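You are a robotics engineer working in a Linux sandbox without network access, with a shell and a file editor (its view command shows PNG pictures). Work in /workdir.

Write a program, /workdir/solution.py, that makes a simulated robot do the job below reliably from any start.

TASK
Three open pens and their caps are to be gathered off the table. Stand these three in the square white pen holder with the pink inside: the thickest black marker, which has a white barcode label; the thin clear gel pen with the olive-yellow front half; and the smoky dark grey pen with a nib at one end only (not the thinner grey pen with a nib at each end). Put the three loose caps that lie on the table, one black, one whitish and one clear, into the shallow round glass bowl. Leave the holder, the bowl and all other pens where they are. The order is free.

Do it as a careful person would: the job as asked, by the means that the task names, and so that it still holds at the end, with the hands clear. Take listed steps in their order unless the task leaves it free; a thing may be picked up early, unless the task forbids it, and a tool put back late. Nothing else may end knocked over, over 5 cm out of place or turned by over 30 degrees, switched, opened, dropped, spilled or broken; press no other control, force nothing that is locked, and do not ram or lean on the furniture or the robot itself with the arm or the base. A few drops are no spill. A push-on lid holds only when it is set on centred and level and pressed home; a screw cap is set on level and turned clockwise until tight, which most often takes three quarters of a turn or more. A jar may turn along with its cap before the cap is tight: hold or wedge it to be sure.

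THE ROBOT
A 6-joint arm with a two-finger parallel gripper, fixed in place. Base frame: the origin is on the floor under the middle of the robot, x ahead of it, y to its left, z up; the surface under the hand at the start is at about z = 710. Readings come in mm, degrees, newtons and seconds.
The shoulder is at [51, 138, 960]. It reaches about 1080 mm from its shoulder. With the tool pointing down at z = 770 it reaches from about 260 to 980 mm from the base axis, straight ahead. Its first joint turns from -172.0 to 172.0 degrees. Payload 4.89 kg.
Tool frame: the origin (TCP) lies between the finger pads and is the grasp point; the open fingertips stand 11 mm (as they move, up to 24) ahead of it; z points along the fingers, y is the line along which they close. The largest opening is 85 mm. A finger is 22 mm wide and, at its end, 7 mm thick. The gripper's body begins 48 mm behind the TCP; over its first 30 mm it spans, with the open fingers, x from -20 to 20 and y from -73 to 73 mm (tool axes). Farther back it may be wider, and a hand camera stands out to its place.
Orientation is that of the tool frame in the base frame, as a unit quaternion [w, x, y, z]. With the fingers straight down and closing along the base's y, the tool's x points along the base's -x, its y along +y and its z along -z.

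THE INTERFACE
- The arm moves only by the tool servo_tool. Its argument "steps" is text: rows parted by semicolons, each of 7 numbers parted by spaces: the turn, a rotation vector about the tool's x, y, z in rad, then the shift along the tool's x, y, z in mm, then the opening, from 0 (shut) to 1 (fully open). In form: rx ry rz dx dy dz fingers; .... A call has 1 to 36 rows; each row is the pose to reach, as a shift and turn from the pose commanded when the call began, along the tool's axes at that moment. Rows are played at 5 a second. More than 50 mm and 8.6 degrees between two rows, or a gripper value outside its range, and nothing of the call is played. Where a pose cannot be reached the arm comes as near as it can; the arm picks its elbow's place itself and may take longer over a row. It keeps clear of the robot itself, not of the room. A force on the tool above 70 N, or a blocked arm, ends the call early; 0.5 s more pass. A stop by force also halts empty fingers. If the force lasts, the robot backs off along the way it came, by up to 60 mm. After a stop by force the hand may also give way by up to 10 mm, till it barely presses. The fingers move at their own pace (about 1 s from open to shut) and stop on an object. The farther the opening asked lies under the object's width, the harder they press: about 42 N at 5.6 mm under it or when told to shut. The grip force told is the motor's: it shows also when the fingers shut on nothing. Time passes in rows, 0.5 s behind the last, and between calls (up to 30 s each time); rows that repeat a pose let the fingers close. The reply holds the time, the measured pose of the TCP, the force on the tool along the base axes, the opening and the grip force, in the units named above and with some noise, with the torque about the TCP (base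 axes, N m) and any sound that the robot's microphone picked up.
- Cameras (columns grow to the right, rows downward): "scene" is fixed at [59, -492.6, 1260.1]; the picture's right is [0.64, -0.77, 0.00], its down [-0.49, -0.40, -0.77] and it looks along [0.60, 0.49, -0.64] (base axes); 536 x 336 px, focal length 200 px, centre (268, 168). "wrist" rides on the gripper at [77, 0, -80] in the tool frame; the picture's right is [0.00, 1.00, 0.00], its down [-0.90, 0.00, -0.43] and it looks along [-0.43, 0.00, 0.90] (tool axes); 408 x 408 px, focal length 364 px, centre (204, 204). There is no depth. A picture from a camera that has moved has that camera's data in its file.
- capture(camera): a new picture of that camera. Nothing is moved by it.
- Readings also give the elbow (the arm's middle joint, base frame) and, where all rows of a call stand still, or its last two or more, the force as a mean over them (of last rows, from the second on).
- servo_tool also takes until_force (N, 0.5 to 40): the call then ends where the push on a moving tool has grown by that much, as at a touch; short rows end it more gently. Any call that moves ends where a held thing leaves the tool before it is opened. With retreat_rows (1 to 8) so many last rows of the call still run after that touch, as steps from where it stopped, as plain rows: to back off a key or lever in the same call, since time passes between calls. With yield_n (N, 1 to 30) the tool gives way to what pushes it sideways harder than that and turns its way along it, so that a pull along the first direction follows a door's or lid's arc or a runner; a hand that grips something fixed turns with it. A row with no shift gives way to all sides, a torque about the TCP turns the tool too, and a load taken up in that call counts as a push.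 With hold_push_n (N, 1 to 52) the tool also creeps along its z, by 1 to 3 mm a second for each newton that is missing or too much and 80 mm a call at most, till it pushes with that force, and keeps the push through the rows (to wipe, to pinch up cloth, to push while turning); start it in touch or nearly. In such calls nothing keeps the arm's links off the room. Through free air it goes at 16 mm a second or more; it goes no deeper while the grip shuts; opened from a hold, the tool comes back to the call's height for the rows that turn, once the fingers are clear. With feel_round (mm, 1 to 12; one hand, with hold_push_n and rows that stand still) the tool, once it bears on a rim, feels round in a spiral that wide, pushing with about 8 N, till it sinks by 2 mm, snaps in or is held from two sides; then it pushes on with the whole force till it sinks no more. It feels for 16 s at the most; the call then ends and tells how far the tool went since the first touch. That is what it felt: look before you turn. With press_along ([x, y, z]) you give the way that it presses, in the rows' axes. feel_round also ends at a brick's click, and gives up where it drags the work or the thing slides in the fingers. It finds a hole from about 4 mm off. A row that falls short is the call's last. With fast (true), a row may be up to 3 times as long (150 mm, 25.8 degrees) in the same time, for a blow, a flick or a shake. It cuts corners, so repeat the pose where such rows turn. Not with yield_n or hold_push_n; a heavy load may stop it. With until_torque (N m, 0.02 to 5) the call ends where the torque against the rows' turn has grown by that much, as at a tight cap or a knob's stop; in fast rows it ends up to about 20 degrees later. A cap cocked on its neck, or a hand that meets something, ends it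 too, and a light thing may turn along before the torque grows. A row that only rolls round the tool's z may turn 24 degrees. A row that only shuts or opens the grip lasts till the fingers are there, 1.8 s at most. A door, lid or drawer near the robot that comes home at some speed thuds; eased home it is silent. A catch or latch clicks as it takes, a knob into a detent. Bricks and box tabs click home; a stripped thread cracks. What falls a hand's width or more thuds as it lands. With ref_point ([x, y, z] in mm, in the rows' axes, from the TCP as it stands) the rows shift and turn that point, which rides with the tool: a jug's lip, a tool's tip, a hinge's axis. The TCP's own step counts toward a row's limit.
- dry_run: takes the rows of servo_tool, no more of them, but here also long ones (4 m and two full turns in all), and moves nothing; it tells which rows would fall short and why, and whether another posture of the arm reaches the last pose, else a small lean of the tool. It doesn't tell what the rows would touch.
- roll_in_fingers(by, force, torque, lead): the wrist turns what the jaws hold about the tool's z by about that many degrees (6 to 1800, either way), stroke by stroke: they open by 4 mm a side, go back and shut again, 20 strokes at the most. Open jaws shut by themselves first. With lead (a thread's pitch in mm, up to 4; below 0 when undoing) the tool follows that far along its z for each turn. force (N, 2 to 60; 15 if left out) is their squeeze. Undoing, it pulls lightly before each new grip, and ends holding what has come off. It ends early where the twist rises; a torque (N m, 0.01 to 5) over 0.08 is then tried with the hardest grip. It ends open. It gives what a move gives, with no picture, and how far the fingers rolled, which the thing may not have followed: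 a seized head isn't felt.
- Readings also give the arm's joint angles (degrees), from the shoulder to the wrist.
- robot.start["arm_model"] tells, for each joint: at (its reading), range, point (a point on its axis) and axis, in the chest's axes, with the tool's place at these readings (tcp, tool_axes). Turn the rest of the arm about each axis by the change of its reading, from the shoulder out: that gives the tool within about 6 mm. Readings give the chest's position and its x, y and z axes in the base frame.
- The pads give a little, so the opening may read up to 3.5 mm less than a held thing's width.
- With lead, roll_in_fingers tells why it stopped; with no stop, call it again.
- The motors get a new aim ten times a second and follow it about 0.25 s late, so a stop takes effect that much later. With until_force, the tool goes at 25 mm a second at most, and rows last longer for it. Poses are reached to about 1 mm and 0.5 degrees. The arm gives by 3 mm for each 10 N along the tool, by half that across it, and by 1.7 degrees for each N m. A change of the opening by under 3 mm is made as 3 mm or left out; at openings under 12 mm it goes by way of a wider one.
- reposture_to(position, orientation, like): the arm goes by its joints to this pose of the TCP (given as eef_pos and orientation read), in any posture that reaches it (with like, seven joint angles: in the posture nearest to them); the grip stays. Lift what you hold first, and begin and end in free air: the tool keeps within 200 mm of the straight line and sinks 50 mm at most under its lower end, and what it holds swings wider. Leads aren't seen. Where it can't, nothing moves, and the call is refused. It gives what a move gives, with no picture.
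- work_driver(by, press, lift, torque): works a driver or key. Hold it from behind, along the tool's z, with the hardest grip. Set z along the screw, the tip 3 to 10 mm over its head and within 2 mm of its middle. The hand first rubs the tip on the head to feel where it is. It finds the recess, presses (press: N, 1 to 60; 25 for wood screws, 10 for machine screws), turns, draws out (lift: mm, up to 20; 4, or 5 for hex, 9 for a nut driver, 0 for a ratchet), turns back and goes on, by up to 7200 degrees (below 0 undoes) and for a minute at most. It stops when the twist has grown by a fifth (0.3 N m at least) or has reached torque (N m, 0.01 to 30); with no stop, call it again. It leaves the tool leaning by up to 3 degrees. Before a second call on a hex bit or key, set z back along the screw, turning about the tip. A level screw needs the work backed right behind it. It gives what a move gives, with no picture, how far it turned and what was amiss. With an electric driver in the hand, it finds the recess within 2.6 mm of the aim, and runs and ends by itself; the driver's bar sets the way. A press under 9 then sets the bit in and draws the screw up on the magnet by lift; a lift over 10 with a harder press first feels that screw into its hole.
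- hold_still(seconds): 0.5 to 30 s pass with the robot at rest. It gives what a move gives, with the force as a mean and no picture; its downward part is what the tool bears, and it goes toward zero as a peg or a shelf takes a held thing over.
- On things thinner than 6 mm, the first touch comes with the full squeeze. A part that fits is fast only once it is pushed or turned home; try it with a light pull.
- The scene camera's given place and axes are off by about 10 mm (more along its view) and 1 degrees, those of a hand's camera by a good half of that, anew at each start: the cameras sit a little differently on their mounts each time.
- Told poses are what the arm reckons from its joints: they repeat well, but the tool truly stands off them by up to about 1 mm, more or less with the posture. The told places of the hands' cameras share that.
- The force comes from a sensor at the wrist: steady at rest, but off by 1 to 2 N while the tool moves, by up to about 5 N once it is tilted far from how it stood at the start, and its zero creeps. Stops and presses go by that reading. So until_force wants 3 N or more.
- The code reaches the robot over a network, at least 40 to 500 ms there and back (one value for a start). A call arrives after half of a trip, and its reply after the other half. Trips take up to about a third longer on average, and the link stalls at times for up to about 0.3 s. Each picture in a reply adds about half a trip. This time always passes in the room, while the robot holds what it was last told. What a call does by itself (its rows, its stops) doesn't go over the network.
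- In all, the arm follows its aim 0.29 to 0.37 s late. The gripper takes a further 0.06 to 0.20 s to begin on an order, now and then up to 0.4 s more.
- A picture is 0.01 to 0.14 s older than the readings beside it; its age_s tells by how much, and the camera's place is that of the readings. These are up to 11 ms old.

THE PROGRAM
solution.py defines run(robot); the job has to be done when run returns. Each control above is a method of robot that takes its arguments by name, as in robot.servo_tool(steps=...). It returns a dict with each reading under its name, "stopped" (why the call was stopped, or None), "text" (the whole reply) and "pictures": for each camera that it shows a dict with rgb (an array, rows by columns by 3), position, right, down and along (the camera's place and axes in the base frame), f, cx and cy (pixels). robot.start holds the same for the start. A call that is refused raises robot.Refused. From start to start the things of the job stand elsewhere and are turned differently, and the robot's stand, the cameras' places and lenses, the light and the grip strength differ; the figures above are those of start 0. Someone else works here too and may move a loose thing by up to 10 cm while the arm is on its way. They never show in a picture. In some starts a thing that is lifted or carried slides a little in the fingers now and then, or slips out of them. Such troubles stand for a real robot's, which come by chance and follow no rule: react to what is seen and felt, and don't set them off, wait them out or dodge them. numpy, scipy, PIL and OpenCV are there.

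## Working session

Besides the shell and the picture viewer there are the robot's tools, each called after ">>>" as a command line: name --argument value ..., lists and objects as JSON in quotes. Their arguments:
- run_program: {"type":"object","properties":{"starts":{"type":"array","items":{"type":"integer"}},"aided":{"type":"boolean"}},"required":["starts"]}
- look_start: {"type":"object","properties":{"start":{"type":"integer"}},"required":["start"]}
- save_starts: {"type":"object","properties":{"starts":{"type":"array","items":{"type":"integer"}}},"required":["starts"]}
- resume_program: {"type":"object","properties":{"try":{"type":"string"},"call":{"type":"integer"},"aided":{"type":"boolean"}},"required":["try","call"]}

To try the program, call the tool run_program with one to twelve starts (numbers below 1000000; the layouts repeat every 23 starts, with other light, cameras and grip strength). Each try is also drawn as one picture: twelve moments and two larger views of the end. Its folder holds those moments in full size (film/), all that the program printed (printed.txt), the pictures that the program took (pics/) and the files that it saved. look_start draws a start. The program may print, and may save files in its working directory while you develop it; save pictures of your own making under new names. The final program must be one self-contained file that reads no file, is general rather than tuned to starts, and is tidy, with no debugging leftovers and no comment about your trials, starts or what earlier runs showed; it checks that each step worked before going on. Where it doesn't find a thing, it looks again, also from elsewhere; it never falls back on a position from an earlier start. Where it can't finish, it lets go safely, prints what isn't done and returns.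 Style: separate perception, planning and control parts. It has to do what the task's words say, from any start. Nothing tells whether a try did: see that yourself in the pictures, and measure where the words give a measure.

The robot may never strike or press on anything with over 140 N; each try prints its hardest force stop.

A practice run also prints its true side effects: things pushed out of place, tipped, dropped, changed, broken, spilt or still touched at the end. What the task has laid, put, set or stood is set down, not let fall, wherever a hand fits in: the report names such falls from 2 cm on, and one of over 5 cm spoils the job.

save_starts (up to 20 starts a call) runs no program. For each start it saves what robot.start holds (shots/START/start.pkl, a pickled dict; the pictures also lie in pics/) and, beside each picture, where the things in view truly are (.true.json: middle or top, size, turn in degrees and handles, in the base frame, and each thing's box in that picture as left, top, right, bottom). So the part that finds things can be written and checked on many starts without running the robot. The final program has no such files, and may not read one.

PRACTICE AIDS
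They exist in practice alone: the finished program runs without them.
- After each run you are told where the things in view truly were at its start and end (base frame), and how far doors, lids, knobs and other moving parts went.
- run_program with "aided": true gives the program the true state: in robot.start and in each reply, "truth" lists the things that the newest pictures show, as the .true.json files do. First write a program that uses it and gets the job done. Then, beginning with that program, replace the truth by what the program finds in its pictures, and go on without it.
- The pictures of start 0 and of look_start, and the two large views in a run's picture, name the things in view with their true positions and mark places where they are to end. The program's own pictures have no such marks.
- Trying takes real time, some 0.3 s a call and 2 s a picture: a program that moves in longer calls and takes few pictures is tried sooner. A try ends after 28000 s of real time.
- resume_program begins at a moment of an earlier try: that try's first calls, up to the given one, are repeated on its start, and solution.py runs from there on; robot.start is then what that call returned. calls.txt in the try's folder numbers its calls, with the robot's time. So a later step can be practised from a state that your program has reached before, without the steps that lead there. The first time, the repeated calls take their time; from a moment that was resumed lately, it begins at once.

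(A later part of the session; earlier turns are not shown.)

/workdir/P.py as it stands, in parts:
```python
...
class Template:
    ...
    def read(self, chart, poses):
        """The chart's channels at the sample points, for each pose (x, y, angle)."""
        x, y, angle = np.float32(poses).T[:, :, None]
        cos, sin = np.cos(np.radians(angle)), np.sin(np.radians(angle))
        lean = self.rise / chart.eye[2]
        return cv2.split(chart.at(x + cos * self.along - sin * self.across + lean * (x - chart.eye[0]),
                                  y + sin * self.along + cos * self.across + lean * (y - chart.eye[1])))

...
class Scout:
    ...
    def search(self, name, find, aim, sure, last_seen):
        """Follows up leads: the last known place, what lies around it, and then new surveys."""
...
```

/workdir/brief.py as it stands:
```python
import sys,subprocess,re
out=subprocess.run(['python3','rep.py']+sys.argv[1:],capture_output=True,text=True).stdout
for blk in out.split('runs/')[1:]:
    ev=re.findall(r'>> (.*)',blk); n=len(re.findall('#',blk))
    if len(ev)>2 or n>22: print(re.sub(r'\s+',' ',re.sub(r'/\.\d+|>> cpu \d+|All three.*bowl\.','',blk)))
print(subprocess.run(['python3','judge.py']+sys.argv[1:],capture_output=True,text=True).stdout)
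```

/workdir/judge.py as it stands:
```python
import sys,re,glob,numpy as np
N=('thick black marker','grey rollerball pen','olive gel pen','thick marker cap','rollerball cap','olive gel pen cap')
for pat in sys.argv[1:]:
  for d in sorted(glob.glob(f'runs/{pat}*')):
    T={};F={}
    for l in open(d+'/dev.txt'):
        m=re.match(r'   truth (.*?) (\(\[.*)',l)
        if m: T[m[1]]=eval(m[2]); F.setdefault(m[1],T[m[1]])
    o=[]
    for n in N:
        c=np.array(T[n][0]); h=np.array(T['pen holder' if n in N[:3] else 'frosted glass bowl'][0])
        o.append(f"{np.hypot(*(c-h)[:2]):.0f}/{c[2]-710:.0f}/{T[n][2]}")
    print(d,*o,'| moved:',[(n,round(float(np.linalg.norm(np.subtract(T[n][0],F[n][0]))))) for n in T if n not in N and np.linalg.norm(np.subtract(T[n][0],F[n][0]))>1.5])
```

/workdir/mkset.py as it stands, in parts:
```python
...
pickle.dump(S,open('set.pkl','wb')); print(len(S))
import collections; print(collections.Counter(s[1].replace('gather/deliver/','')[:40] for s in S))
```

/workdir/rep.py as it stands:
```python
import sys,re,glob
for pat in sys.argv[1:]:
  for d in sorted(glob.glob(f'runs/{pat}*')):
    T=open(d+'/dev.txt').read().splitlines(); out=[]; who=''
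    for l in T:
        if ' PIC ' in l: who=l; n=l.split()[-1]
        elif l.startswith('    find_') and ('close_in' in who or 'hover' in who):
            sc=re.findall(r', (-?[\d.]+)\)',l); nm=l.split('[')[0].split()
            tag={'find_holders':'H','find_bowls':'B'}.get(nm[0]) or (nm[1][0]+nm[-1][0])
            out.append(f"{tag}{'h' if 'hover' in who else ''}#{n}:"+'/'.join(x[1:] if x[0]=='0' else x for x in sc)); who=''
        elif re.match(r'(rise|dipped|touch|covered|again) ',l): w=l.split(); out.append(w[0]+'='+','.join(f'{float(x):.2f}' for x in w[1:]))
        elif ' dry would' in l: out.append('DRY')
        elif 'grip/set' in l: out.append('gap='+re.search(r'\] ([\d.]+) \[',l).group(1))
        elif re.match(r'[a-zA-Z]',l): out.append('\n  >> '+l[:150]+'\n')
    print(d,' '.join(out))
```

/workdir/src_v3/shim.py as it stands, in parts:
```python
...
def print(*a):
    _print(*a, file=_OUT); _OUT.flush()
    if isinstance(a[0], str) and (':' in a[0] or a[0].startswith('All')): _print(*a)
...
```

>>> run_program --starts '[200,201,202,203,204,205,206,207,208,209,210,211]' --aided true

```text
start 200: the program ran to its end; ended at 570 s after 243 calls; force stops 0; side effects: none; picture: runs/022_start200/film.png
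truly, at the start (base frame, mm): thick black marker middle [632.0, -97.0, 718.0], turned -97.0 degrees; pen holder middle [996.0, -110.0, 761.0], turned 53.0 degrees; thick marker cap middle [642.0, -387.0, 717.0], turned -125.0 degrees; frosted glass bowl middle [419.0, -634.0, 730.0], turned 56.0 degrees; grey rollerball pen middle [634.0, -35.0, 715.0], turned -92.0 degrees; olive gel pen middle [633.0, -71.0, 714.0], turned -94.0 degrees; long double marker cap middle [602.0, -117.0, 716.0], turned 81.0 degrees; sponge middle [570.0, 240.0, 726.0]; broad pen nib middle [576.0, -134.0, 714.0], turned to 0.0 degrees (shut 0.0, open 2.0); black brush pen middle [673.0, -116.0, 715.0], turned -98.0 degrees; peach gel pen middle [646.0, -135.0, 715.0], turned -99.0 degrees; black double marker middle [667.0, -128.0, 715.0], turned -99.0 degrees; grey twin-tip pen middle [637.0, -144.0, 714.0], turned -100.0 degrees; black sign pen middle [657.0, -161.0, 715.0], turned -99.0 degrees; frosted gel pen middle [600.0, -219.0, 714.0], turned -97.0 degrees; dried-out brown marker middle [687.0, 296.0, 717.0], turned -90.0 degrees
truly, at the end (base frame, mm): thick marker cap middle [421.0, -659.0, 725.0], turned -21.0 degrees; frosted glass bowl middle [419.0, -634.0, 730.0], turned 56.0 degrees; rollerball cap middle [404.0, -628.0, 723.0], turned 164.0 degrees; olive gel pen cap middle [438.0, -615.0, 722.0], turned 160.0 degrees; black gel pen middle [598.0, -308.0, 714.0], turned -90.0 degrees; black twin marker middle [622.0, -318.0, 714.0], turned -90.0 degrees; blue gel pen middle [590.0, -286.0, 719.0], turned -89.0 degrees; black fine liner middle [621.0, -299.0, 714.0], turned -90.0 degrees; dark sketching pencil middle [619.0, -291.0, 714.0], turned -90.0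 degrees; grey twin marker middle [624.0, -274.0, 721.0], turned -88.0 degrees; black charcoal pencil middle [608.0, -259.0, 714.0], turned -88.0 degrees; white gel pen middle [586.0, -244.0, 714.0], turned -90.0 degrees; scribble pad middle [575.0, -885.0, 715.0], turned -94.0 degrees; frosted gel pen middle [600.0, -219.0, 714.0], turned -97.0 degrees; right table drawer middle [392.0, -840.0, 612.0], slid to 0.0 (shut 0.0, open 280.0)
truly, parts that move: broad pen nib turns from 0 (shut) to 2 (open) degrees: 0 at the start, 0 to 0 on the way, 0 at the end; album cover turns from 0 (shut) to 178 (open) degrees: -0 at the start, -0 to -0 on the way, -0 at the end; pen button slides from 0 (shut) to 5 (open) mm: -0 at the start, -0 to -0 on the way, -0 at the end; right table drawer slides from 0 (shut) to 280 (open) mm: 0 at the start, 0 to 0 on the way, 0 at the end
black marker: it slipped out of the fingers
black marker: the fingers came down on something
All three pens stand in the holder and all three caps lie in the bowl.

start 201: the program ran to its end; ended at 552 s after 244 calls; force stops 0; side effects: none; picture: runs/022_start201/film.png
truly, at the start (base frame, mm): thick black marker middle [682.0, -97.0, 718.0], turned -97.0 degrees; pen holder middle [867.0, -39.0, 761.0], turned -170.0 degrees; thick marker cap middle [692.0, -387.0, 717.0], turned -125.0 degrees; frosted glass bowl middle [344.0, -557.0, 730.0], turned -139.0 degrees; grey rollerball pen middle [684.0, -35.0, 715.0], turned -92.0 degrees; rollerball cap middle [654.0, -392.0, 715.0], turned 12.0 degrees; olive gel pen middle [683.0, -71.0, 714.0], turned -94.0 degrees; olive gel pen cap middle [800.0, -436.0, 714.0], turned 81.0 degrees; short grey twin marker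 cap middle [610.0, -276.0, 721.0], turned 92.0 degrees; short black twin marker cap middle [608.0, -318.0, 714.0], turned 90.0 degrees; short fine liner cap middle [606.0, -299.0, 714.0], turned 90.0 degrees; short red twin marker cap middle [608.0, -270.0, 714.0], turned 92.0 degrees; blue gel pen middle [640.0, -286.0, 719.0], turned -89.0 degrees; black gel pen middle [648.0, -308.0, 714.0], turned -90.0 degrees; red gel pen middle [643.0, -280.0, 714.0], turned -88.0 degrees; white gel pen middle [636.0, -244.0, 714.0], turned -90.0 degrees
truly, at the end (base frame, mm): pen holder middle [867.0, -39.0, 761.0], turned -170.0 degrees; thick marker cap middle [340.0, -581.0, 725.0], turned -38.0 degrees; frosted glass bowl middle [344.0, -557.0, 730.0], turned -139.0 degrees; rollerball cap middle [328.0, -548.0, 723.0], turned 147.0 degrees; olive gel pen cap middle [366.0, -543.0, 722.0], turned 147.0 degrees; white gel pen middle [636.0, -244.0, 714.0], turned -90.0 degrees; grey twin marker middle [674.0, -274.0, 721.0], turned -88.0 degrees; black charcoal pencil middle [658.0, -259.0, 714.0], turned -88.0 degrees; frosted gel pen middle [650.0, -219.0, 714.0], turned -97.0 degrees
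truly, parts that move: broad pen nib turns from 0 (shut) to 2 (open) degrees: 0 at the start, 0 to 0 on the way, 0 at the end; album cover turns from 0 (shut) to 178 (open) degrees: -0 at the start, -0 to -0 on the way, -0 at the end; pen button slides from 0 (shut) to 5 (open) mm: -0 at the start, -0 to -0 on the way, -0 at the end
olive gel pen: the fingers did not get it
All three pens stand in the holder and all three caps lie in the bowl.

start 202: the program ran to its end; ended at 523 s after 233 calls; force stops 0; side effects: none; picture: runs/022_start202/film.png
truly, at the start (base frame, mm): thick black marker middle [682.0, -47.0, 718.0], turned -97.0 degrees; pen holder middle [877.0, -11.0, 761.0], turned 30.0 degrees; thick marker cap middle [692.0, -338.0, 717.0], turned -125.0 degrees; frosted glass bowl middle [360.0, -542.0, 730.0], turned 107.0 degrees; grey rollerball pen middle [684.0, 15.0, 715.0], turned -92.0 degrees; rollerball cap middle [654.0, -342.0, 715.0], turned 12.0 degrees; olive gel pen middle [683.0, -21.0, 714.0], turned -94.0 degrees; olive gel pen cap middle [800.0, -386.0, 714.0], turned 81.0 degrees; short grey twin marker cap middle [610.0, -227.0, 721.0], turned 92.0 degrees; short red twin marker cap middle [608.0, -220.0, 714.0], turned 92.0 degrees; short fine liner cap middle [606.0, -249.0, 714.0], turned 90.0 degrees; blue gel pen middle [640.0, -236.0, 719.0], turned -89.0 degrees; short black twin marker cap middle [608.0, -269.0, 714.0], turned 90.0 degrees; white gel pen middle [636.0, -194.0, 714.0], turned -90.0 degrees; red gel pen middle [642.0, -230.0, 714.0], turned -88.0 degrees; grey twin marker middle [674.0, -224.0, 721.0], turned -88.0 degrees
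truly, at the end (base frame, mm): pen holder middle [877.0, -11.0, 761.0], turned 30.0 degrees; thick marker cap middle [357.0, -567.0, 725.0], turned -31.0 degrees; frosted glass bowl middle [360.0, -542.0, 730.0], turned 107.0 degrees; rollerball cap middle [345.0, -535.0, 723.0], turned -31.0 degrees; olive gel pen cap middle [382.0, -526.0, 722.0], turned 149.0 degrees
truly, parts that move: broad pen nib turns from 0 (shut) to 2 (open) degrees: 0 at the start, 0 to 0 on the way, 0 at the end; album cover turns from 0 (shut) to 178 (open) degrees: -0 at the start, -0 to -0 on the way, -0 at the end; pen button slides from 0 (shut) to 5 (open) mm: -0 at the start, -0 to -0 on the way, -0 at the end; third album page turns from 0 (shut) to 152 (open) degrees: -0 at the start, -0 to -0 on the way, -0 at the end
whitish cap: it slipped out of the fingers
All three pens stand in the holder and all three caps lie in the bowl.

start 203: the program ran to its end; ended at 506 s after 217 calls; force stops 0; side effects: none; picture: runs/022_start203/film.png
truly, at the start (base frame, mm): thick black marker middle [632.0, -97.0, 718.0], turned -97.0 degrees; pen holder middle [901.0, -45.0, 761.0], turned -41.0 degrees; thick marker cap middle [642.0, -387.0, 717.0], turned -125.0 degrees; frosted glass bowl middle [331.0, -590.0, 730.0], turned -110.0 degrees; grey rollerball pen middle [634.0, -35.0, 715.0], turned -92.0 degrees; rollerball cap middle [604.0, -392.0, 715.0], turned 12.0 degrees; olive gel pen middle [633.0, -71.0, 714.0], turned -94.0 degrees; olive gel pen cap middle [750.0, -436.0, 714.0], turned 81.0 degrees
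truly, at the end (base frame, mm): thick black marker middle [923.0, -44.0, 774.0], turned 53.0 degrees; pen holder middle [901.0, -45.0, 761.0], turned -41.0 degrees; thick marker cap middle [327.0, -615.0, 725.0], turned -30.0 degrees; frosted glass bowl middle [331.0, -590.0, 730.0], turned -110.0 degrees; grey rollerball pen middle [901.0, -74.0, 772.0], turned 36.0 degrees; rollerball cap middle [316.0, -581.0, 723.0], turned 152.0 degrees; olive gel pen cap middle [351.0, -574.0, 722.0], turned 150.0 degrees; black twin marker middle [622.0, -318.0, 714.0], turned -90.0 degrees; grey twin marker middle [624.0, -274.0, 721.0], turned -88.0 degrees; white gel pen middle [586.0, -244.0, 714.0], turned -90.0 degrees; black charcoal pencil middle [608.0, -259.0, 714.0], turned -88.0 degrees; frosted gel pen middle [600.0, -219.0, 714.0], turned -97.0 degrees
truly, parts that move: broad pen nib turns from 0 (shut) to 2 (open) degrees: 0 at the start, 0 to 0 on the way, 0 at the end; album cover turns from 0 (shut) to 178 (open) degrees: -0 at the start, -0 to -0 on the way, -0 at the end; pen button slides from 0 (shut) to 5 (open) mm: -0 at the start, -0 to -0 on the way, -0 at the end
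All three pens stand in the holder and all three caps lie in the bowl.

start 204: the program ran to its end; ended at 497 s after 228 calls; force stops 0; side effects: none; picture: runs/022_start204/film.png
truly, at the start (base frame, mm): thick black marker middle [582.0, -97.0, 718.0], turned -97.0 degrees; pen holder middle [833.0, -105.0, 761.0], turned -167.0 degrees; thick marker cap middle [592.0, -387.0, 717.0], turned -125.0 degrees; frosted glass bowl middle [370.0, -442.0, 730.0], turned -145.0 degrees; grey rollerball pen middle [584.0, -35.0, 715.0], turned -92.0 degrees; rollerball cap middle [554.0, -392.0, 715.0], turned 12.0 degrees; olive gel pen middle [583.0, -71.0, 714.0], turned -94.0 degrees; broad pen nib middle [526.0, -134.0, 714.0], turned to 0.0 degrees (shut 0.0, open 2.0); long double marker cap middle [552.0, -117.0, 716.0], turned 81.0 degrees; grey twin-tip pen middle [587.0, -144.0, 714.0], turned -100.0 degrees; peach gel pen middle [596.0, -135.0, 715.0], turned -99.0 degrees; black sign pen middle [607.0, -161.0, 715.0], turned -99.0 degrees; frosted gel pen middle [550.0, -219.0, 714.0], turned -97.0 degrees; black double marker middle [617.0, -128.0, 715.0], turned -99.0 degrees; black brush pen middle [623.0, -116.0, 715.0], turned -98.0 degrees; white gel pen middle [536.0, -244.0, 714.0], turned -90.0 degrees
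truly, at the end (base frame, mm): thick black marker middle [847.0, -85.0, 775.0], turned 106.0 degrees; pen holder middle [833.0, -105.0, 761.0], turned -167.0 degrees; thick marker cap middle [367.0, -468.0, 725.0], turned -29.0 degrees; frosted glass bowl middle [370.0, -442.0, 730.0], turned -145.0 degrees; rollerball cap middle [356.0, -433.0, 725.0], turned -114.0 degrees; olive gel pen cap middle [394.0, -425.0, 722.0], turned 152.0 degrees; short black twin marker cap middle [508.0, -318.0, 714.0], turned 90.0 degrees; short fine liner cap middle [506.0, -299.0, 714.0], turned 90.0 degrees; short grey twin marker cap middle [510.0, -276.0, 721.0], turned 92.0 degrees; short red twin marker cap middle [508.0, -270.0, 714.0], turned 92.0 degrees; blue gel pen middle [540.0, -286.0, 719.0], turned -89.0 degrees; black gel pen middle [548.0, -308.0, 714.0], turned -90.0 degrees; red gel pen middle [543.0, -280.0, 714.0], turned -88.0 degrees; black twin marker middle [572.0, -318.0, 714.0], turned -90.0 degrees; black fine liner middle [571.0, -299.0, 714.0], turned -90.0 degrees; white gel pen middle [536.0, -244.0, 714.0], turned -90.0 degrees
truly, parts that move: broad pen nib turns from 0 (shut) to 2 (open) degrees: 0 at the start, 0 to 0 on the way, 0 at the end; album cover turns from 0 (shut) to 178 (open) degrees: -0 at the start, -0 to -0 on the way, -0 at the end; pen button slides from 0 (shut) to 5 (open) mm: -0 at the start, -0 to -0 on the way, -0 at the end; third album page turns from 0 (shut) to 152 (open) degrees: -0 at the start, -0 to -0 on the way, -0 at the end
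All three pens stand in the holder and all three caps lie in the bowl.

start 205: the program ran to its end; ended at 537 s after 224 calls; force stops 0; side effects: none; picture: runs/022_start205/film.png
truly, at the start (base frame, mm): thick black marker middle [632.0, -47.0, 718.0], turned -97.0 degrees; pen holder middle [913.0, 0.0, 761.0], turned 40.0 degrees; frosted glass bowl middle [451.0, -363.0, 730.0], turned -13.0 degrees; grey rollerball pen middle [634.0, 15.0, 715.0], turned -92.0 degrees; sponge middle [570.0, 290.0, 726.0]; dried-out brown marker middle [687.0, 346.0, 717.0], turned -90.0 degrees
truly, at the end (base frame, mm): thick black marker middle [917.0, 23.0, 775.0], turned 137.0 degrees; pen holder middle [913.0, 0.0, 761.0], turned 40.0 degrees; thick marker cap middle [449.0, -386.0, 725.0], turned -27.0 degrees; frosted glass bowl middle [451.0, -363.0, 730.0], turned -13.0 degrees; rollerball cap middle [436.0, -354.0, 723.0], turned 155.0 degrees; olive gel pen cap middle [471.0, -345.0, 723.0], turned 63.0 degrees; short black twin marker cap middle [558.0, -269.0, 714.0], turned 90.0 degrees; short grey twin marker cap middle [560.0, -227.0, 721.0], turned 92.0 degrees; short fine liner cap middle [556.0, -249.0, 714.0], turned 90.0 degrees; blue gel pen middle [590.0, -236.0, 719.0], turned -89.0 degrees; short red twin marker cap middle [558.0, -220.0, 714.0], turned 92.0 degrees; black gel pen middle [598.0, -258.0, 714.0], turned -90.0 degrees; red gel pen middle [592.0, -230.0, 714.0], turned -88.0 degrees; black twin marker middle [622.0, -269.0, 714.0], turned -90.0 degrees; white gel pen middle [586.0, -194.0, 714.0], turned -90.0 degrees; grey twin marker middle [624.0, -224.0, 721.0], turned -88.0 degrees
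truly, parts that move: broad pen nib turns from 0 (shut) to 2 (open) degrees: 0 at the start, 0 to 0 on the way, 0 at the end; album cover turns from 0 (shut) to 178 (open) degrees: -0 at the start, -0 to -0 on the way, -0 at the end; third album page turns from 0 (shut) to 152 (open) degrees: -0 at the start, -0 to -0 on the way, -0 at the end
All three pens stand in the holder and all three caps lie in the bowl.

start 206: the program ran to its end; ended at 529 s after 221 calls; force stops 0; side effects: none; picture: runs/022_start206/film.png
truly, at the start (base frame, mm): thick black marker middle [632.0, -147.0, 718.0], turned -97.0 degrees; pen holder middle [805.0, -184.0, 761.0], turned 60.0 degrees; thick marker cap middle [642.0, -437.0, 717.0], turned -125.0 degrees; frosted glass bowl middle [330.0, -561.0, 730.0], turned 118.0 degrees; grey rollerball pen middle [634.0, -85.0, 715.0], turned -92.0 degrees; rollerball cap middle [604.0, -442.0, 715.0], turned 12.0 degrees; olive gel pen middle [633.0, -121.0, 714.0], turned -94.0 degrees
truly, at the end (base frame, mm): thick black marker middle [828.0, -178.0, 775.0], turned 62.0 degrees; pen holder middle [805.0, -184.0, 761.0], turned 60.0 degrees; thick marker cap middle [325.0, -586.0, 725.0], turned -35.0 degrees; frosted glass bowl middle [330.0, -561.0, 730.0], turned 118.0 degrees; grey rollerball pen middle [812.0, -211.0, 772.0], turned 38.0 degrees; rollerball cap middle [316.0, -552.0, 723.0], turned 148.0 degrees; olive gel pen cap middle [352.0, -547.0, 722.0], turned 145.0 degrees; black gel pen middle [598.0, -358.0, 714.0], turned -90.0 degrees; blue gel pen middle [590.0, -336.0, 719.0], turned -89.0 degrees; black twin marker middle [622.0, -368.0, 714.0], turned -90.0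 degrees; white gel pen middle [586.0, -294.0, 714.0], turned -90.0 degrees; grey twin marker middle [624.0, -324.0, 721.0], turned -88.0 degrees; black charcoal pencil middle [608.0, -309.0, 714.0], turned -88.0 degrees; red twin marker middle [623.0, -318.0, 715.0], turned -88.0 degrees; frosted gel pen middle [600.0, -269.0, 714.0], turned -97.0 degrees; long grey twin marker cap middle [663.0, -323.0, 722.0], turned -88.0 degrees
truly, parts that move: broad pen nib turns from 0 (shut) to 2 (open) degrees: 0 at the start, 0 to 0 on the way, 0 at the end; album cover turns from 0 (shut) to 178 (open) degrees: -0 at the start, -0 to -0 on the way, -0 at the end
All three pens stand in the holder and all three caps lie in the bowl.

start 207: the program ran to its end; ended at 604 s after 248 calls; force stops 0; side effects: none; picture: runs/022_start207/film.png
truly, at the start (base frame, mm): thick black marker middle [582.0, -97.0, 718.0], turned -97.0 degrees; pen holder middle [857.0, -121.0, 761.0], turned 6.0 degrees; thick marker cap middle [592.0, -387.0, 717.0], turned -125.0 degrees; frosted glass bowl middle [262.0, -325.0, 730.0], turned 160.0 degrees; grey rollerball pen middle [584.0, -35.0, 715.0], turned -92.0 degrees; rollerball cap middle [554.0, -392.0, 715.0], turned 12.0 degrees; olive gel pen middle [583.0, -71.0, 714.0], turned -94.0 degrees; olive gel pen cap middle [700.0, -436.0, 714.0], turned 81.0 degrees
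truly, at the end (base frame, mm): thick black marker middle [873.0, -103.0, 775.0], turned 95.0 degrees; pen holder middle [857.0, -121.0, 761.0], turned 6.0 degrees; thick marker cap middle [252.0, -351.0, 725.0], turned -56.0 degrees; frosted glass bowl middle [262.0, -325.0, 730.0], turned 160.0 degrees; grey rollerball pen middle [879.0, -139.0, 772.0], turned 57.0 degrees; rollerball cap middle [252.0, -313.0, 723.0], turned 134.0 degrees; olive gel pen cap middle [288.0, -318.0, 722.0], turned 132.0 degrees; short grey twin marker cap middle [510.0, -276.0, 721.0], turned 92.0 degrees; short red twin marker cap middle [508.0, -270.0, 714.0], turned 92.0 degrees; short fine liner cap middle [506.0, -299.0, 714.0], turned 90.0 degrees; blue gel pen middle [540.0, -286.0, 719.0], turned -89.0 degrees; white gel pen middle [536.0, -244.0, 714.0], turned -90.0 degrees; red gel pen middle [543.0, -280.0, 714.0], turned -88.0 degrees; black gel pen middle [548.0, -308.0, 714.0], turned -90.0 degrees; frosted gel pen middle [550.0, -219.0, 714.0], turned -97.0 degrees; black charcoal pencil middle [558.0, -259.0, 714.0], turned -88.0 degrees
truly, parts that move: broad pen nib turns from 0 (shut) to 2 (open) degrees: 0 at the start, 0 to 0 on the way, 0 at the end; album cover turns from 0 (shut) to 178 (open) degrees: -0 at the start, -0 to -0 on the way, -0 at the end; pen button slides from 0 (shut) to 5 (open) mm: -0 at the start, -0 to -0 on the way, -0 at the end
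whitish cap: it slipped out of the fingers
All three pens stand in the holder and all three caps lie in the bowl.

start 208: the program ran to its end; ended at 571 s after 218 calls; force stops 0; side effects: none; picture: runs/022_start208/film.png
truly, at the start (base frame, mm): thick black marker middle [632.0, -97.0, 718.0], turned -97.0 degrees; pen holder middle [915.0, -58.0, 761.0], turned -120.0 degrees; thick marker cap middle [642.0, -387.0, 717.0], turned -125.0 degrees; frosted glass bowl middle [305.0, -476.0, 730.0], turned -175.0 degrees; grey rollerball pen middle [634.0, -35.0, 715.0], turned -92.0 degrees; rollerball cap middle [604.0, -392.0, 715.0], turned 12.0 degrees; olive gel pen middle [633.0, -71.0, 714.0], turned -94.0 degrees; olive gel pen cap middle [750.0, -436.0, 714.0], turned 81.0 degrees
truly, at the end (base frame, mm): thick black marker middle [937.0, -53.0, 774.0], turned 62.0 degrees; pen holder middle [915.0, -58.0, 761.0], turned -120.0 degrees; thick marker cap middle [297.0, -501.0, 725.0], turned -42.0 degrees; frosted glass bowl middle [305.0, -476.0, 730.0], turned -175.0 degrees; grey rollerball pen middle [922.0, -84.0, 772.0], turned 58.0 degrees; rollerball cap middle [290.0, -465.0, 723.0], turned 141.0 degrees; olive gel pen cap middle [328.0, -466.0, 722.0], turned 141.0 degrees; grey twin marker middle [624.0, -274.0, 721.0], turned -88.0 degrees; black charcoal pencil middle [608.0, -259.0, 714.0], turned -88.0 degrees; frosted gel pen middle [600.0, -219.0, 714.0], turned -97.0 degrees; long double marker cap middle [602.0, -117.0, 716.0], turned 81.0 degrees; grey twin-tip pen middle [637.0, -144.0, 714.0], turned -100.0 degrees; black sign pen middle [657.0, -161.0, 715.0], turned -99.0 degrees
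truly, parts that move: broad pen nib turns from 0 (shut) to 2 (open) degrees: 0 at the start, 0 to 0 on the way, 0 at the end; album cover turns from 0 (shut) to 178 (open) degrees: -0 at the start, -0 to -0 on the way, -0 at the end; pen button slides from 0 (shut) to 5 (open) mm: -0 at the start, -0 to -0 on the way, -0 at the end
All three pens stand in the holder and all three caps lie in the bowl.

start 209: the program ran to its end; ended at 531 s after 220 calls; force stops 0; side effects: none; picture: runs/022_start209/film.png
truly, at the start (base frame, mm): thick black marker middle [582.0, -47.0, 718.0], turned -97.0 degrees; pen holder middle [856.0, 8.0, 761.0], turned 156.0 degrees; thick marker cap middle [592.0, -338.0, 717.0], turned -125.0 degrees; frosted glass bowl middle [393.0, -595.0, 730.0], turned -9.0 degrees; grey rollerball pen middle [584.0, 15.0, 715.0], turned -92.0 degrees; rollerball cap middle [554.0, -342.0, 715.0], turned 12.0 degrees; olive gel pen middle [583.0, -21.0, 714.0], turned -94.0 degrees; olive gel pen cap middle [700.0, -386.0, 714.0], turned 81.0 degrees; broad pen nib middle [526.0, -84.0, 714.0], turned to 0.0 degrees (shut 0.0, open 2.0); long double marker cap middle [552.0, -67.0, 716.0], turned 81.0 degrees; short grey twin marker cap middle [510.0, -227.0, 721.0], turned 92.0 degrees; frosted gel pen middle [550.0, -170.0, 714.0], turned -97.0 degrees; white gel pen middle [536.0, -194.0, 714.0], turned -90.0 degrees; short red twin marker cap middle [508.0, -220.0, 714.0], turned 92.0 degrees; grey twin-tip pen middle [587.0, -95.0, 714.0], turned -100.0 degrees; blue gel pen middle [540.0, -236.0, 719.0], turned -89.0 degrees
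truly, at the end (base frame, mm): thick black marker middle [877.0, 16.0, 774.0], turned 71.0 degrees; pen holder middle [856.0, 8.0, 761.0], turned 156.0 degrees; thick marker cap middle [394.0, -618.0, 725.0], turned -18.0 degrees; frosted glass bowl middle [393.0, -595.0, 730.0], turned -9.0 degrees; rollerball cap middle [376.0, -590.0, 723.0], turned 164.0 degrees; olive gel pen cap middle [410.0, -576.0, 722.0], turned 162.0 degrees; scribble pad middle [525.0, -835.0, 715.0], turned -94.0 degrees; phone stand middle [702.0, -774.0, 747.0], turned -114.0 degrees
truly, parts that move: broad pen nib turns from 0 (shut) to 2 (open) degrees: 0 at the start, 0 to 0 on the way, 0 at the end; album cover turns from 0 (shut) to 178 (open) degrees: -0 at the start, -0 to -0 on the way, -0 at the end; pen button slides from 0 (shut) to 5 (open) mm: -0 at the start, -0 to -0 on the way, -0 at the end
All three pens stand in the holder and all three caps lie in the bowl.

start 210: the program ran to its end; ended at 604 s after 261 calls; force stops 0; side effects: none; picture: runs/022_start210/film.png
truly, at the start (base frame, mm): thick black marker middle [632.0, -97.0, 718.0], turned -97.0 degrees; pen holder middle [938.0, -65.0, 761.0], turned -161.0 degrees; thick marker cap middle [642.0, -387.0, 717.0], turned -125.0 degrees; frosted glass bowl middle [462.0, -636.0, 730.0], turned 23.0 degrees; grey rollerball pen middle [634.0, -35.0, 715.0], turned -92.0 degrees; rollerball cap middle [604.0, -392.0, 715.0], turned 12.0 degrees; olive gel pen middle [633.0, -71.0, 714.0], turned -94.0 degrees; olive gel pen cap middle [750.0, -436.0, 714.0], turned 81.0 degrees
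truly, at the end (base frame, mm): thick black marker middle [949.0, -44.0, 775.0], turned 114.0 degrees; pen holder middle [938.0, -65.0, 761.0], turned -161.0 degrees; thick marker cap middle [465.0, -664.0, 725.0], turned -18.0 degrees; frosted glass bowl middle [462.0, -636.0, 730.0], turned 23.0 degrees; rollerball cap middle [446.0, -632.0, 723.0], turned 163.0 degrees; olive gel pen cap middle [481.0, -617.0, 722.0], turned 163.0 degrees; scribble pad middle [575.0, -885.0, 715.0], turned -94.0 degrees; phone stand middle [752.0, -823.0, 747.0], turned -114.0 degrees
truly, parts that move: broad pen nib turns from 0 (shut) to 2 (open) degrees: 0 at the start, 0 to 0 on the way, 0 at the end; album cover turns from 0 (shut) to 178 (open) degrees: -0 at the start, -0 to -0 on the way, -0 at the end; pen button slides from 0 (shut) to 5 (open) mm: -0 at the start, -0 to -0 on the way, -0 at the end; third album page turns from 0 (shut) to 152 (open) degrees: -0 at the start, -0 to -0 on the way, -0 at the end
smoky grey pen: it slipped out of the fingers
olive gel pen: the fingers did not get it
All three pens stand in the holder and all three caps lie in the bowl.

start 211: the program ran to its end; ended at 532 s after 231 calls; force stops 0; side effects: none; picture: runs/022_start211/film.png
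truly, at the start (base frame, mm): thick black marker middle [632.0, -97.0, 718.0], turned -97.0 degrees; pen holder middle [961.0, -84.0, 761.0], turned -168.0 degrees; thick marker cap middle [642.0, -388.0, 717.0], turned -125.0 degrees; frosted glass bowl middle [354.0, -586.0, 730.0], turned -49.0 degrees; grey rollerball pen middle [634.0, -35.0, 715.0], turned -92.0 degrees; rollerball cap middle [604.0, -392.0, 715.0], turned 12.0 degrees; olive gel pen middle [633.0, -71.0, 714.0], turned -94.0 degrees; olive gel pen cap middle [750.0, -436.0, 714.0], turned 81.0 degrees; broad pen nib middle [576.0, -134.0, 714.0], turned to 0.0 degrees (shut 0.0, open 2.0); long double marker cap middle [602.0, -117.0, 716.0], turned 81.0 degrees; frosted gel pen middle [600.0, -220.0, 714.0], turned -97.0 degrees; short grey twin marker cap middle [560.0, -277.0, 721.0], turned 92.0 degrees; white gel pen middle [586.0, -244.0, 714.0], turned -90.0 degrees; short red twin marker cap middle [558.0, -270.0, 714.0], turned 92.0 degrees; grey twin-tip pen middle [637.0, -145.0, 714.0], turned -100.0 degrees; blue gel pen middle [590.0, -286.0, 719.0], turned -89.0 degrees
truly, at the end (base frame, mm): thick marker cap middle [353.0, -613.0, 725.0], turned -28.0 degrees; frosted glass bowl middle [354.0, -586.0, 730.0], turned -49.0 degrees; rollerball cap middle [340.0, -579.0, 723.0], turned 154.0 degrees; olive gel pen cap middle [375.0, -570.0, 722.0], turned 153.0 degrees; black gel pen middle [598.0, -308.0, 714.0], turned -90.0 degrees; blue gel pen middle [590.0, -286.0, 719.0], turned -89.0 degrees; black twin marker middle [622.0, -319.0, 714.0], turned -90.0 degrees; black fine liner middle [621.0, -299.0, 714.0], turned -90.0 degrees; dark sketching pencil middle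 [619.0, -291.0, 714.0], turned -90.0 degrees; grey twin marker middle [624.0, -274.0, 721.0], turned -88.0 degrees; white gel pen middle [586.0, -244.0, 714.0], turned -90.0 degrees; black charcoal pencil middle [608.0, -259.0, 714.0], turned -88.0 degrees; frosted gel pen middle [600.0, -220.0, 714.0], turned -97.0 degrees
truly, parts that move: broad pen nib turns from 0 (shut) to 2 (open) degrees: 0 at the start, 0 to 0 on the way, 0 at the end; album cover turns from 0 (shut) to 178 (open) degrees: -0 at the start, -0 to -0 on the way, -0 at the end
All three pens stand in the holder and all three caps lie in the bowl.
```

```bash
cd /workdir && python3 brief.py 022
```

```text
022_start200 H#16:.98 bm#17:.54 bmh#18:.65 gap=16.5 >> black marker: it slipped out of the fingers bm#19:.65 bmh#20:.68 >> black marker: the fingers came down on something bm#21:.56 bmh#22:.73 gap=16.5 H#23:.98 dipped=0.14 covered=1096.00 sp#26:.63 sph#27:.75 gap=10.4 H#28:.93 dipped=0.36 covered=246.00 op#31:.84 oph#32:.9 gap=8.1 H#33:.93 dipped=0.36 covered=215.00 B#36:.83 bc#37:.7 bch#38:.55 gap=16.8 B#39:.87 touch=7.90 covered=1437.00 wc#41:.6 wch#42:.6 gap=11.6 B#43:.82 touch=9.31 covered=651.00 cc#45:.83 cch#46:.74 gap=10.7 B#47:.81 touch=8.10 covered=469.00 >> 
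022_start201 H#16:.96 bm#17:.53 bmh#18:.64 gap=16.4 H#19:.95 dipped=0.15 covered=978.00 sp#22:.76 sph#23:.78 gap=10.5 H#24:.89 dipped=0.36 covered=376.00 op#27:.82 oph#28:.87 gap=0.0 >> olive gel pen: the fingers did not get it op#29:.77 op#30:.79 oph#31:.9 gap=8.1 H#32:.88 dipped=0.40 covered=212.00 B#35:.86 bc#36:.71 bch#37:.54 gap=16.7 B#38:.86 touch=7.10 covered=1230.00 wc#40:.53 wch#41:.51 gap=13.3 B#42:.83 touch=7.80 covered=617.00 cc#44:.83 cch#45:.78 gap=10.5 B#46:.89 touch=7.20 covered=385.00 >> 
022_start202 H#16:.99 bm#17:.55 bmh#18:.67 gap=16.4 H#19:.99 dipped=0.15 covered=1064.00 sp#22:.62 sph#23:.78 gap=10.4 H#24:.93 dipped=0.39 covered=286.00 op#27:.85 oph#28:.9 gap=8.0 H#29:.91 dipped=0.48 covered=231.00 B#32:.86 bc#33:.69 bch#34:.53 gap=16.8 B#35:.84 touch=7.50 covered=1213.00 wc#37:.59 wch#38:.63 gap=13.6 >> whitish cap: it slipped out of the fingers wc#39:.66 wch#40:.6 gap=11.6 B#41:.81 touch=7.40 covered=686.00 cc#43:.83 cch#44:.74 gap=10.8 B#45:.85 touch=7.30 covered=345.00 >> 
022_start207 H#16:.98 bm#17:.56 bmh#18:.66 gap=16.3 H#19:.98 dipped=0.20 covered=1046.00 sp#22:.55 sph#23:.77 gap=10.3 H#24:.93 dipped=0.36 covered=323.00 op#27:.79 oph#28:.89 gap=8.0 H#29:.91 dipped=0.41 covered=239.00 B#32:.85 bc#33:.71 bch#34:.57 gap=17.1 B#35:.85 touch=8.30 covered=931.00 wc#37:.66 wch#38:.69 gap=13.7 >> whitish cap: it slipped out of the fingers wc#39:.59 wch#40:.7 gap=11.8 B#41:.83 touch=7.73 covered=815.00 cc#43:.85 cch#44:.77 gap=10.3 B#45:.77 touch=9.60 covered=478.00 >> 
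022_start210 H#16:.97 bm#17:.58 bmh#18:.66 gap=16.3 H#19:.97 dipped=0.22 covered=1428.00 sp#22:.76 sph#23:.73 gap=10.4 >> smoky grey pen: it slipped out of the fingers sp#24:.75 sph#25:.7 gap=10.4 H#26:.91 dipped=0.38 covered=236.00 op#29:.82 oph#30:.88 gap=0.0 >> olive gel pen: the fingers did not get it op#31:.82 op#32:.8 oph#33:.9 gap=8.1 H#34:.88 dipped=0.46 covered=232.00 B#37:.79 bc#38:.7 bch#39:.58 gap=17.0 B#40:.81 touch=7.90 covered=1247.00 wc#42:.58 wch#43:.55 gap=13.3 B#44:.82 touch=8.22 covered=679.00 cc#46:.83 cch#47:.78 gap=10.7 B#48:.78 touch=7.80 covered=448.00 >> 
runs/022_start200 25/65/169 28/62/170 21/71/168 25/15/91 16/13/90 27/12/90 | moved: []
runs/022_start201 24/65/168 26/61/167 22/71/169 24/15/91 18/13/90 26/12/90 | moved: []
runs/022_start202 25/65/169 29/62/171 21/71/168 25/15/91 17/13/90 27/12/90 | moved: []
runs/022_start203 22/64/166 29/62/171 22/71/170 25/15/91 17/13/90 26/12/90 | moved: []
runs/022_start204 24/65/169 29/62/170 18/70/164 26/15/91 17/15/90 29/12/90 | moved: []
runs/022_start205 23/65/167 26/61/167 21/71/169 23/15/91 17/13/90 27/13/90 | moved: []
runs/022_start206 24/65/168 28/62/169 21/71/168 25/15/91 17/13/90 26/12/90 | moved: []
runs/022_start207 24/65/168 28/62/171 19/70/164 28/15/91 16/13/90 27/12/90 | moved: []
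runs/022_start208 23/64/167 27/62/168 21/71/168 26/15/91 19/13/90 25/12/90 | moved: []
runs/022_start209 22/64/166 28/62/169 21/71/167 23/15/91 18/13/90 25/12/90 | moved: []
runs/022_start210 24/65/168 29/62/171 22/71/169 28/15/91 16/13/90 27/12/90 | moved: []
runs/022_start211 24/65/167 27/62/168 22/71/169 27/15/91 16/13/90 26/12/90 | moved: []
```

```bash
cd /workdir && for f in runs/022_start20{2,7}/dev.txt; do grep -B8 -A2 "whitish cap: it slipped" $f | sed "s|gather/deliver/||; s|search/close_in/tour/||" | cut -c1-140; done; python3 - <<'EOF'
import glob,re,collections
R=collections.defaultdict(list)
for d in sorted(glob.glob('/workdir/runs/0*/dev.txt')):
    T=open(d).read().splitlines(); name=None
    for i,l in enumerate(T):
        if l.startswith('    find_sticks'): name=l.split('[')[0].split(None,1)[1].strip()
        if 'grip/set' in l:
            g=float(re.search(r'\] ([\d.]+) \[',l).group(1)); s=''
            for m in T[i+1:]:
                if 'slipped' in m: s='!'; break
                if 'release' in m: break
            if g>1: R[name].append((g,s))
for n in R:
    if 'cap' in n: print(n,' '.join(f'{g}{s}' for g,s in sorted(R[n])))
    else: print(n,len(R[n]),sum(s=='!' for g,s in R[n]))
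EOF
```

```text
    find_sticks whitish cap [([654.2, -341.5], 98.8, 0.63), ([666.6, -343.9], 61.4, 0.29)]
183 pick/move 413.5 [655.4, -347.7, 779.2] 29.2 [0.0, 0.2, 0.3] 39.6 
184 pick/feel 419.3 [654.6, -347.8, 733.7] 29.2 [-0.3, 0.2, -0.1] 39.5 stopped in row 26: the force on the tool changed by as much as was as
185 pick/move 420.9 [655.5, -347.1, 734.5] 29.2 [0.1, 0.2, 0.1] 39.6 
186 pick/grip/set_fingers 422.6 [655.6, -347.1, 734.5] 13.6 [0.0, 0.1, -0.1] 39.6 
   truth rollerball cap ([655.0, -342.0, 717.0], 9.0, 91)
187 pick/move 424.7 [654.5, -347.6, 789.3] 0.0 [-0.3, 0.5, -0.3] 40.0 stopped in row 9: the held thing left the tool; the commanded pose is 
   truth rollerball cap ([654.0, -318.0, 718.0], 180.0, 93)
whitish cap: it slipped out of the fingers
189 look_from/travel/move 426.9 [647.5, -313.2, 886.4] 85.2 [0.0, -0.1, -0.3] 36.8 
   truth rollerball cap ([659.0, -316.0, 715.0], -170.0, 90)
192 pick/grip/set_fingers 472.3 [556.4, -396.7, 734.2] 13.7 [0.6, 0.1, 0.2] 30.2 
   truth rollerball cap ([555.0, -392.0, 716.0], 9.0, 91)
193 pick/move 475.1 [556.2, -396.5, 788.9] 13.7 [0.8, 0.2, -0.7] 30.2 
   truth rollerball cap ([555.0, -392.0, 771.0], 9.0, 91)
195 receive/locate/look_from/travel/move 477.8 [555.8, -396.1, 899.2] 13.7 [0.3, 0.2, -0.4] 30.2 
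   truth rollerball cap ([554.0, -391.0, 881.0], 9.0, 91)
196 receive/locate/look_from/travel/move 482.4 [438.2, -352.5, 884.1] 0.0 [1.0, 0.0, -0.1] -57.8 stopped in row 19: the held thing left the 
   truth rollerball cap ([427.0, -339.0, 715.0], 72.0, 90)
whitish cap: it slipped out of the fingers
198 look_from/travel/move 488.1 [422.9, -326.0, 886.3] 85.1 [0.1, -0.3, -0.4] 22.6 
199 look_from/look/picture PIC 39
black marker 51 3
olive gel pen 65 11
black cap 15.1 15.5 15.7 16.6 16.7 16.7 16.7 16.7 16.7 16.7 16.7 16.7 16.8 16.8 16.8 16.8 16.8 16.8 16.8 16.8 16.8 16.8 16.8 16.8 16.8 16.8 16.8 16.8 16.8 16.8 16.8 16.8 16.8 16.9 16.9 16.9 17.0 17.1 17.1 17.2 17.2 17.2 17.2 17.3 17.3 17.3 17.3
whitish cap 11.1 11.2 11.2 11.2 11.2 11.2 11.2 11.2 11.2 11.3 11.5 11.5 11.5 11.5 11.5 11.5 11.5 11.5 11.5 11.5 11.5 11.5 11.5 11.6 11.6 11.6 11.6 11.6 11.6 11.6 11.6 11.6 11.6 11.6 11.7 11.7 11.7 11.8 13.1 13.2 13.3 13.3 13.3! 13.5 13.6 13.6 13.6! 13.7 13.7 13.7!
clear cap 8.8 8.8 8.8 8.8 8.8 8.8 8.8 8.9 10.0 10.1 10.1 10.3 10.3 10.3 10.3 10.3 10.3 10.3 10.3 10.4 10.4 10.4 10.4 10.4 10.4 10.4 10.4 10.4 10.4 10.4 10.4 10.5 10.5 10.5 10.5 10.5 10.5 10.6 10.6 10.7 10.7 10.8 10.8 10.8 10.8 10.8 10.8! 10.9
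smoky grey pen 47 1
```

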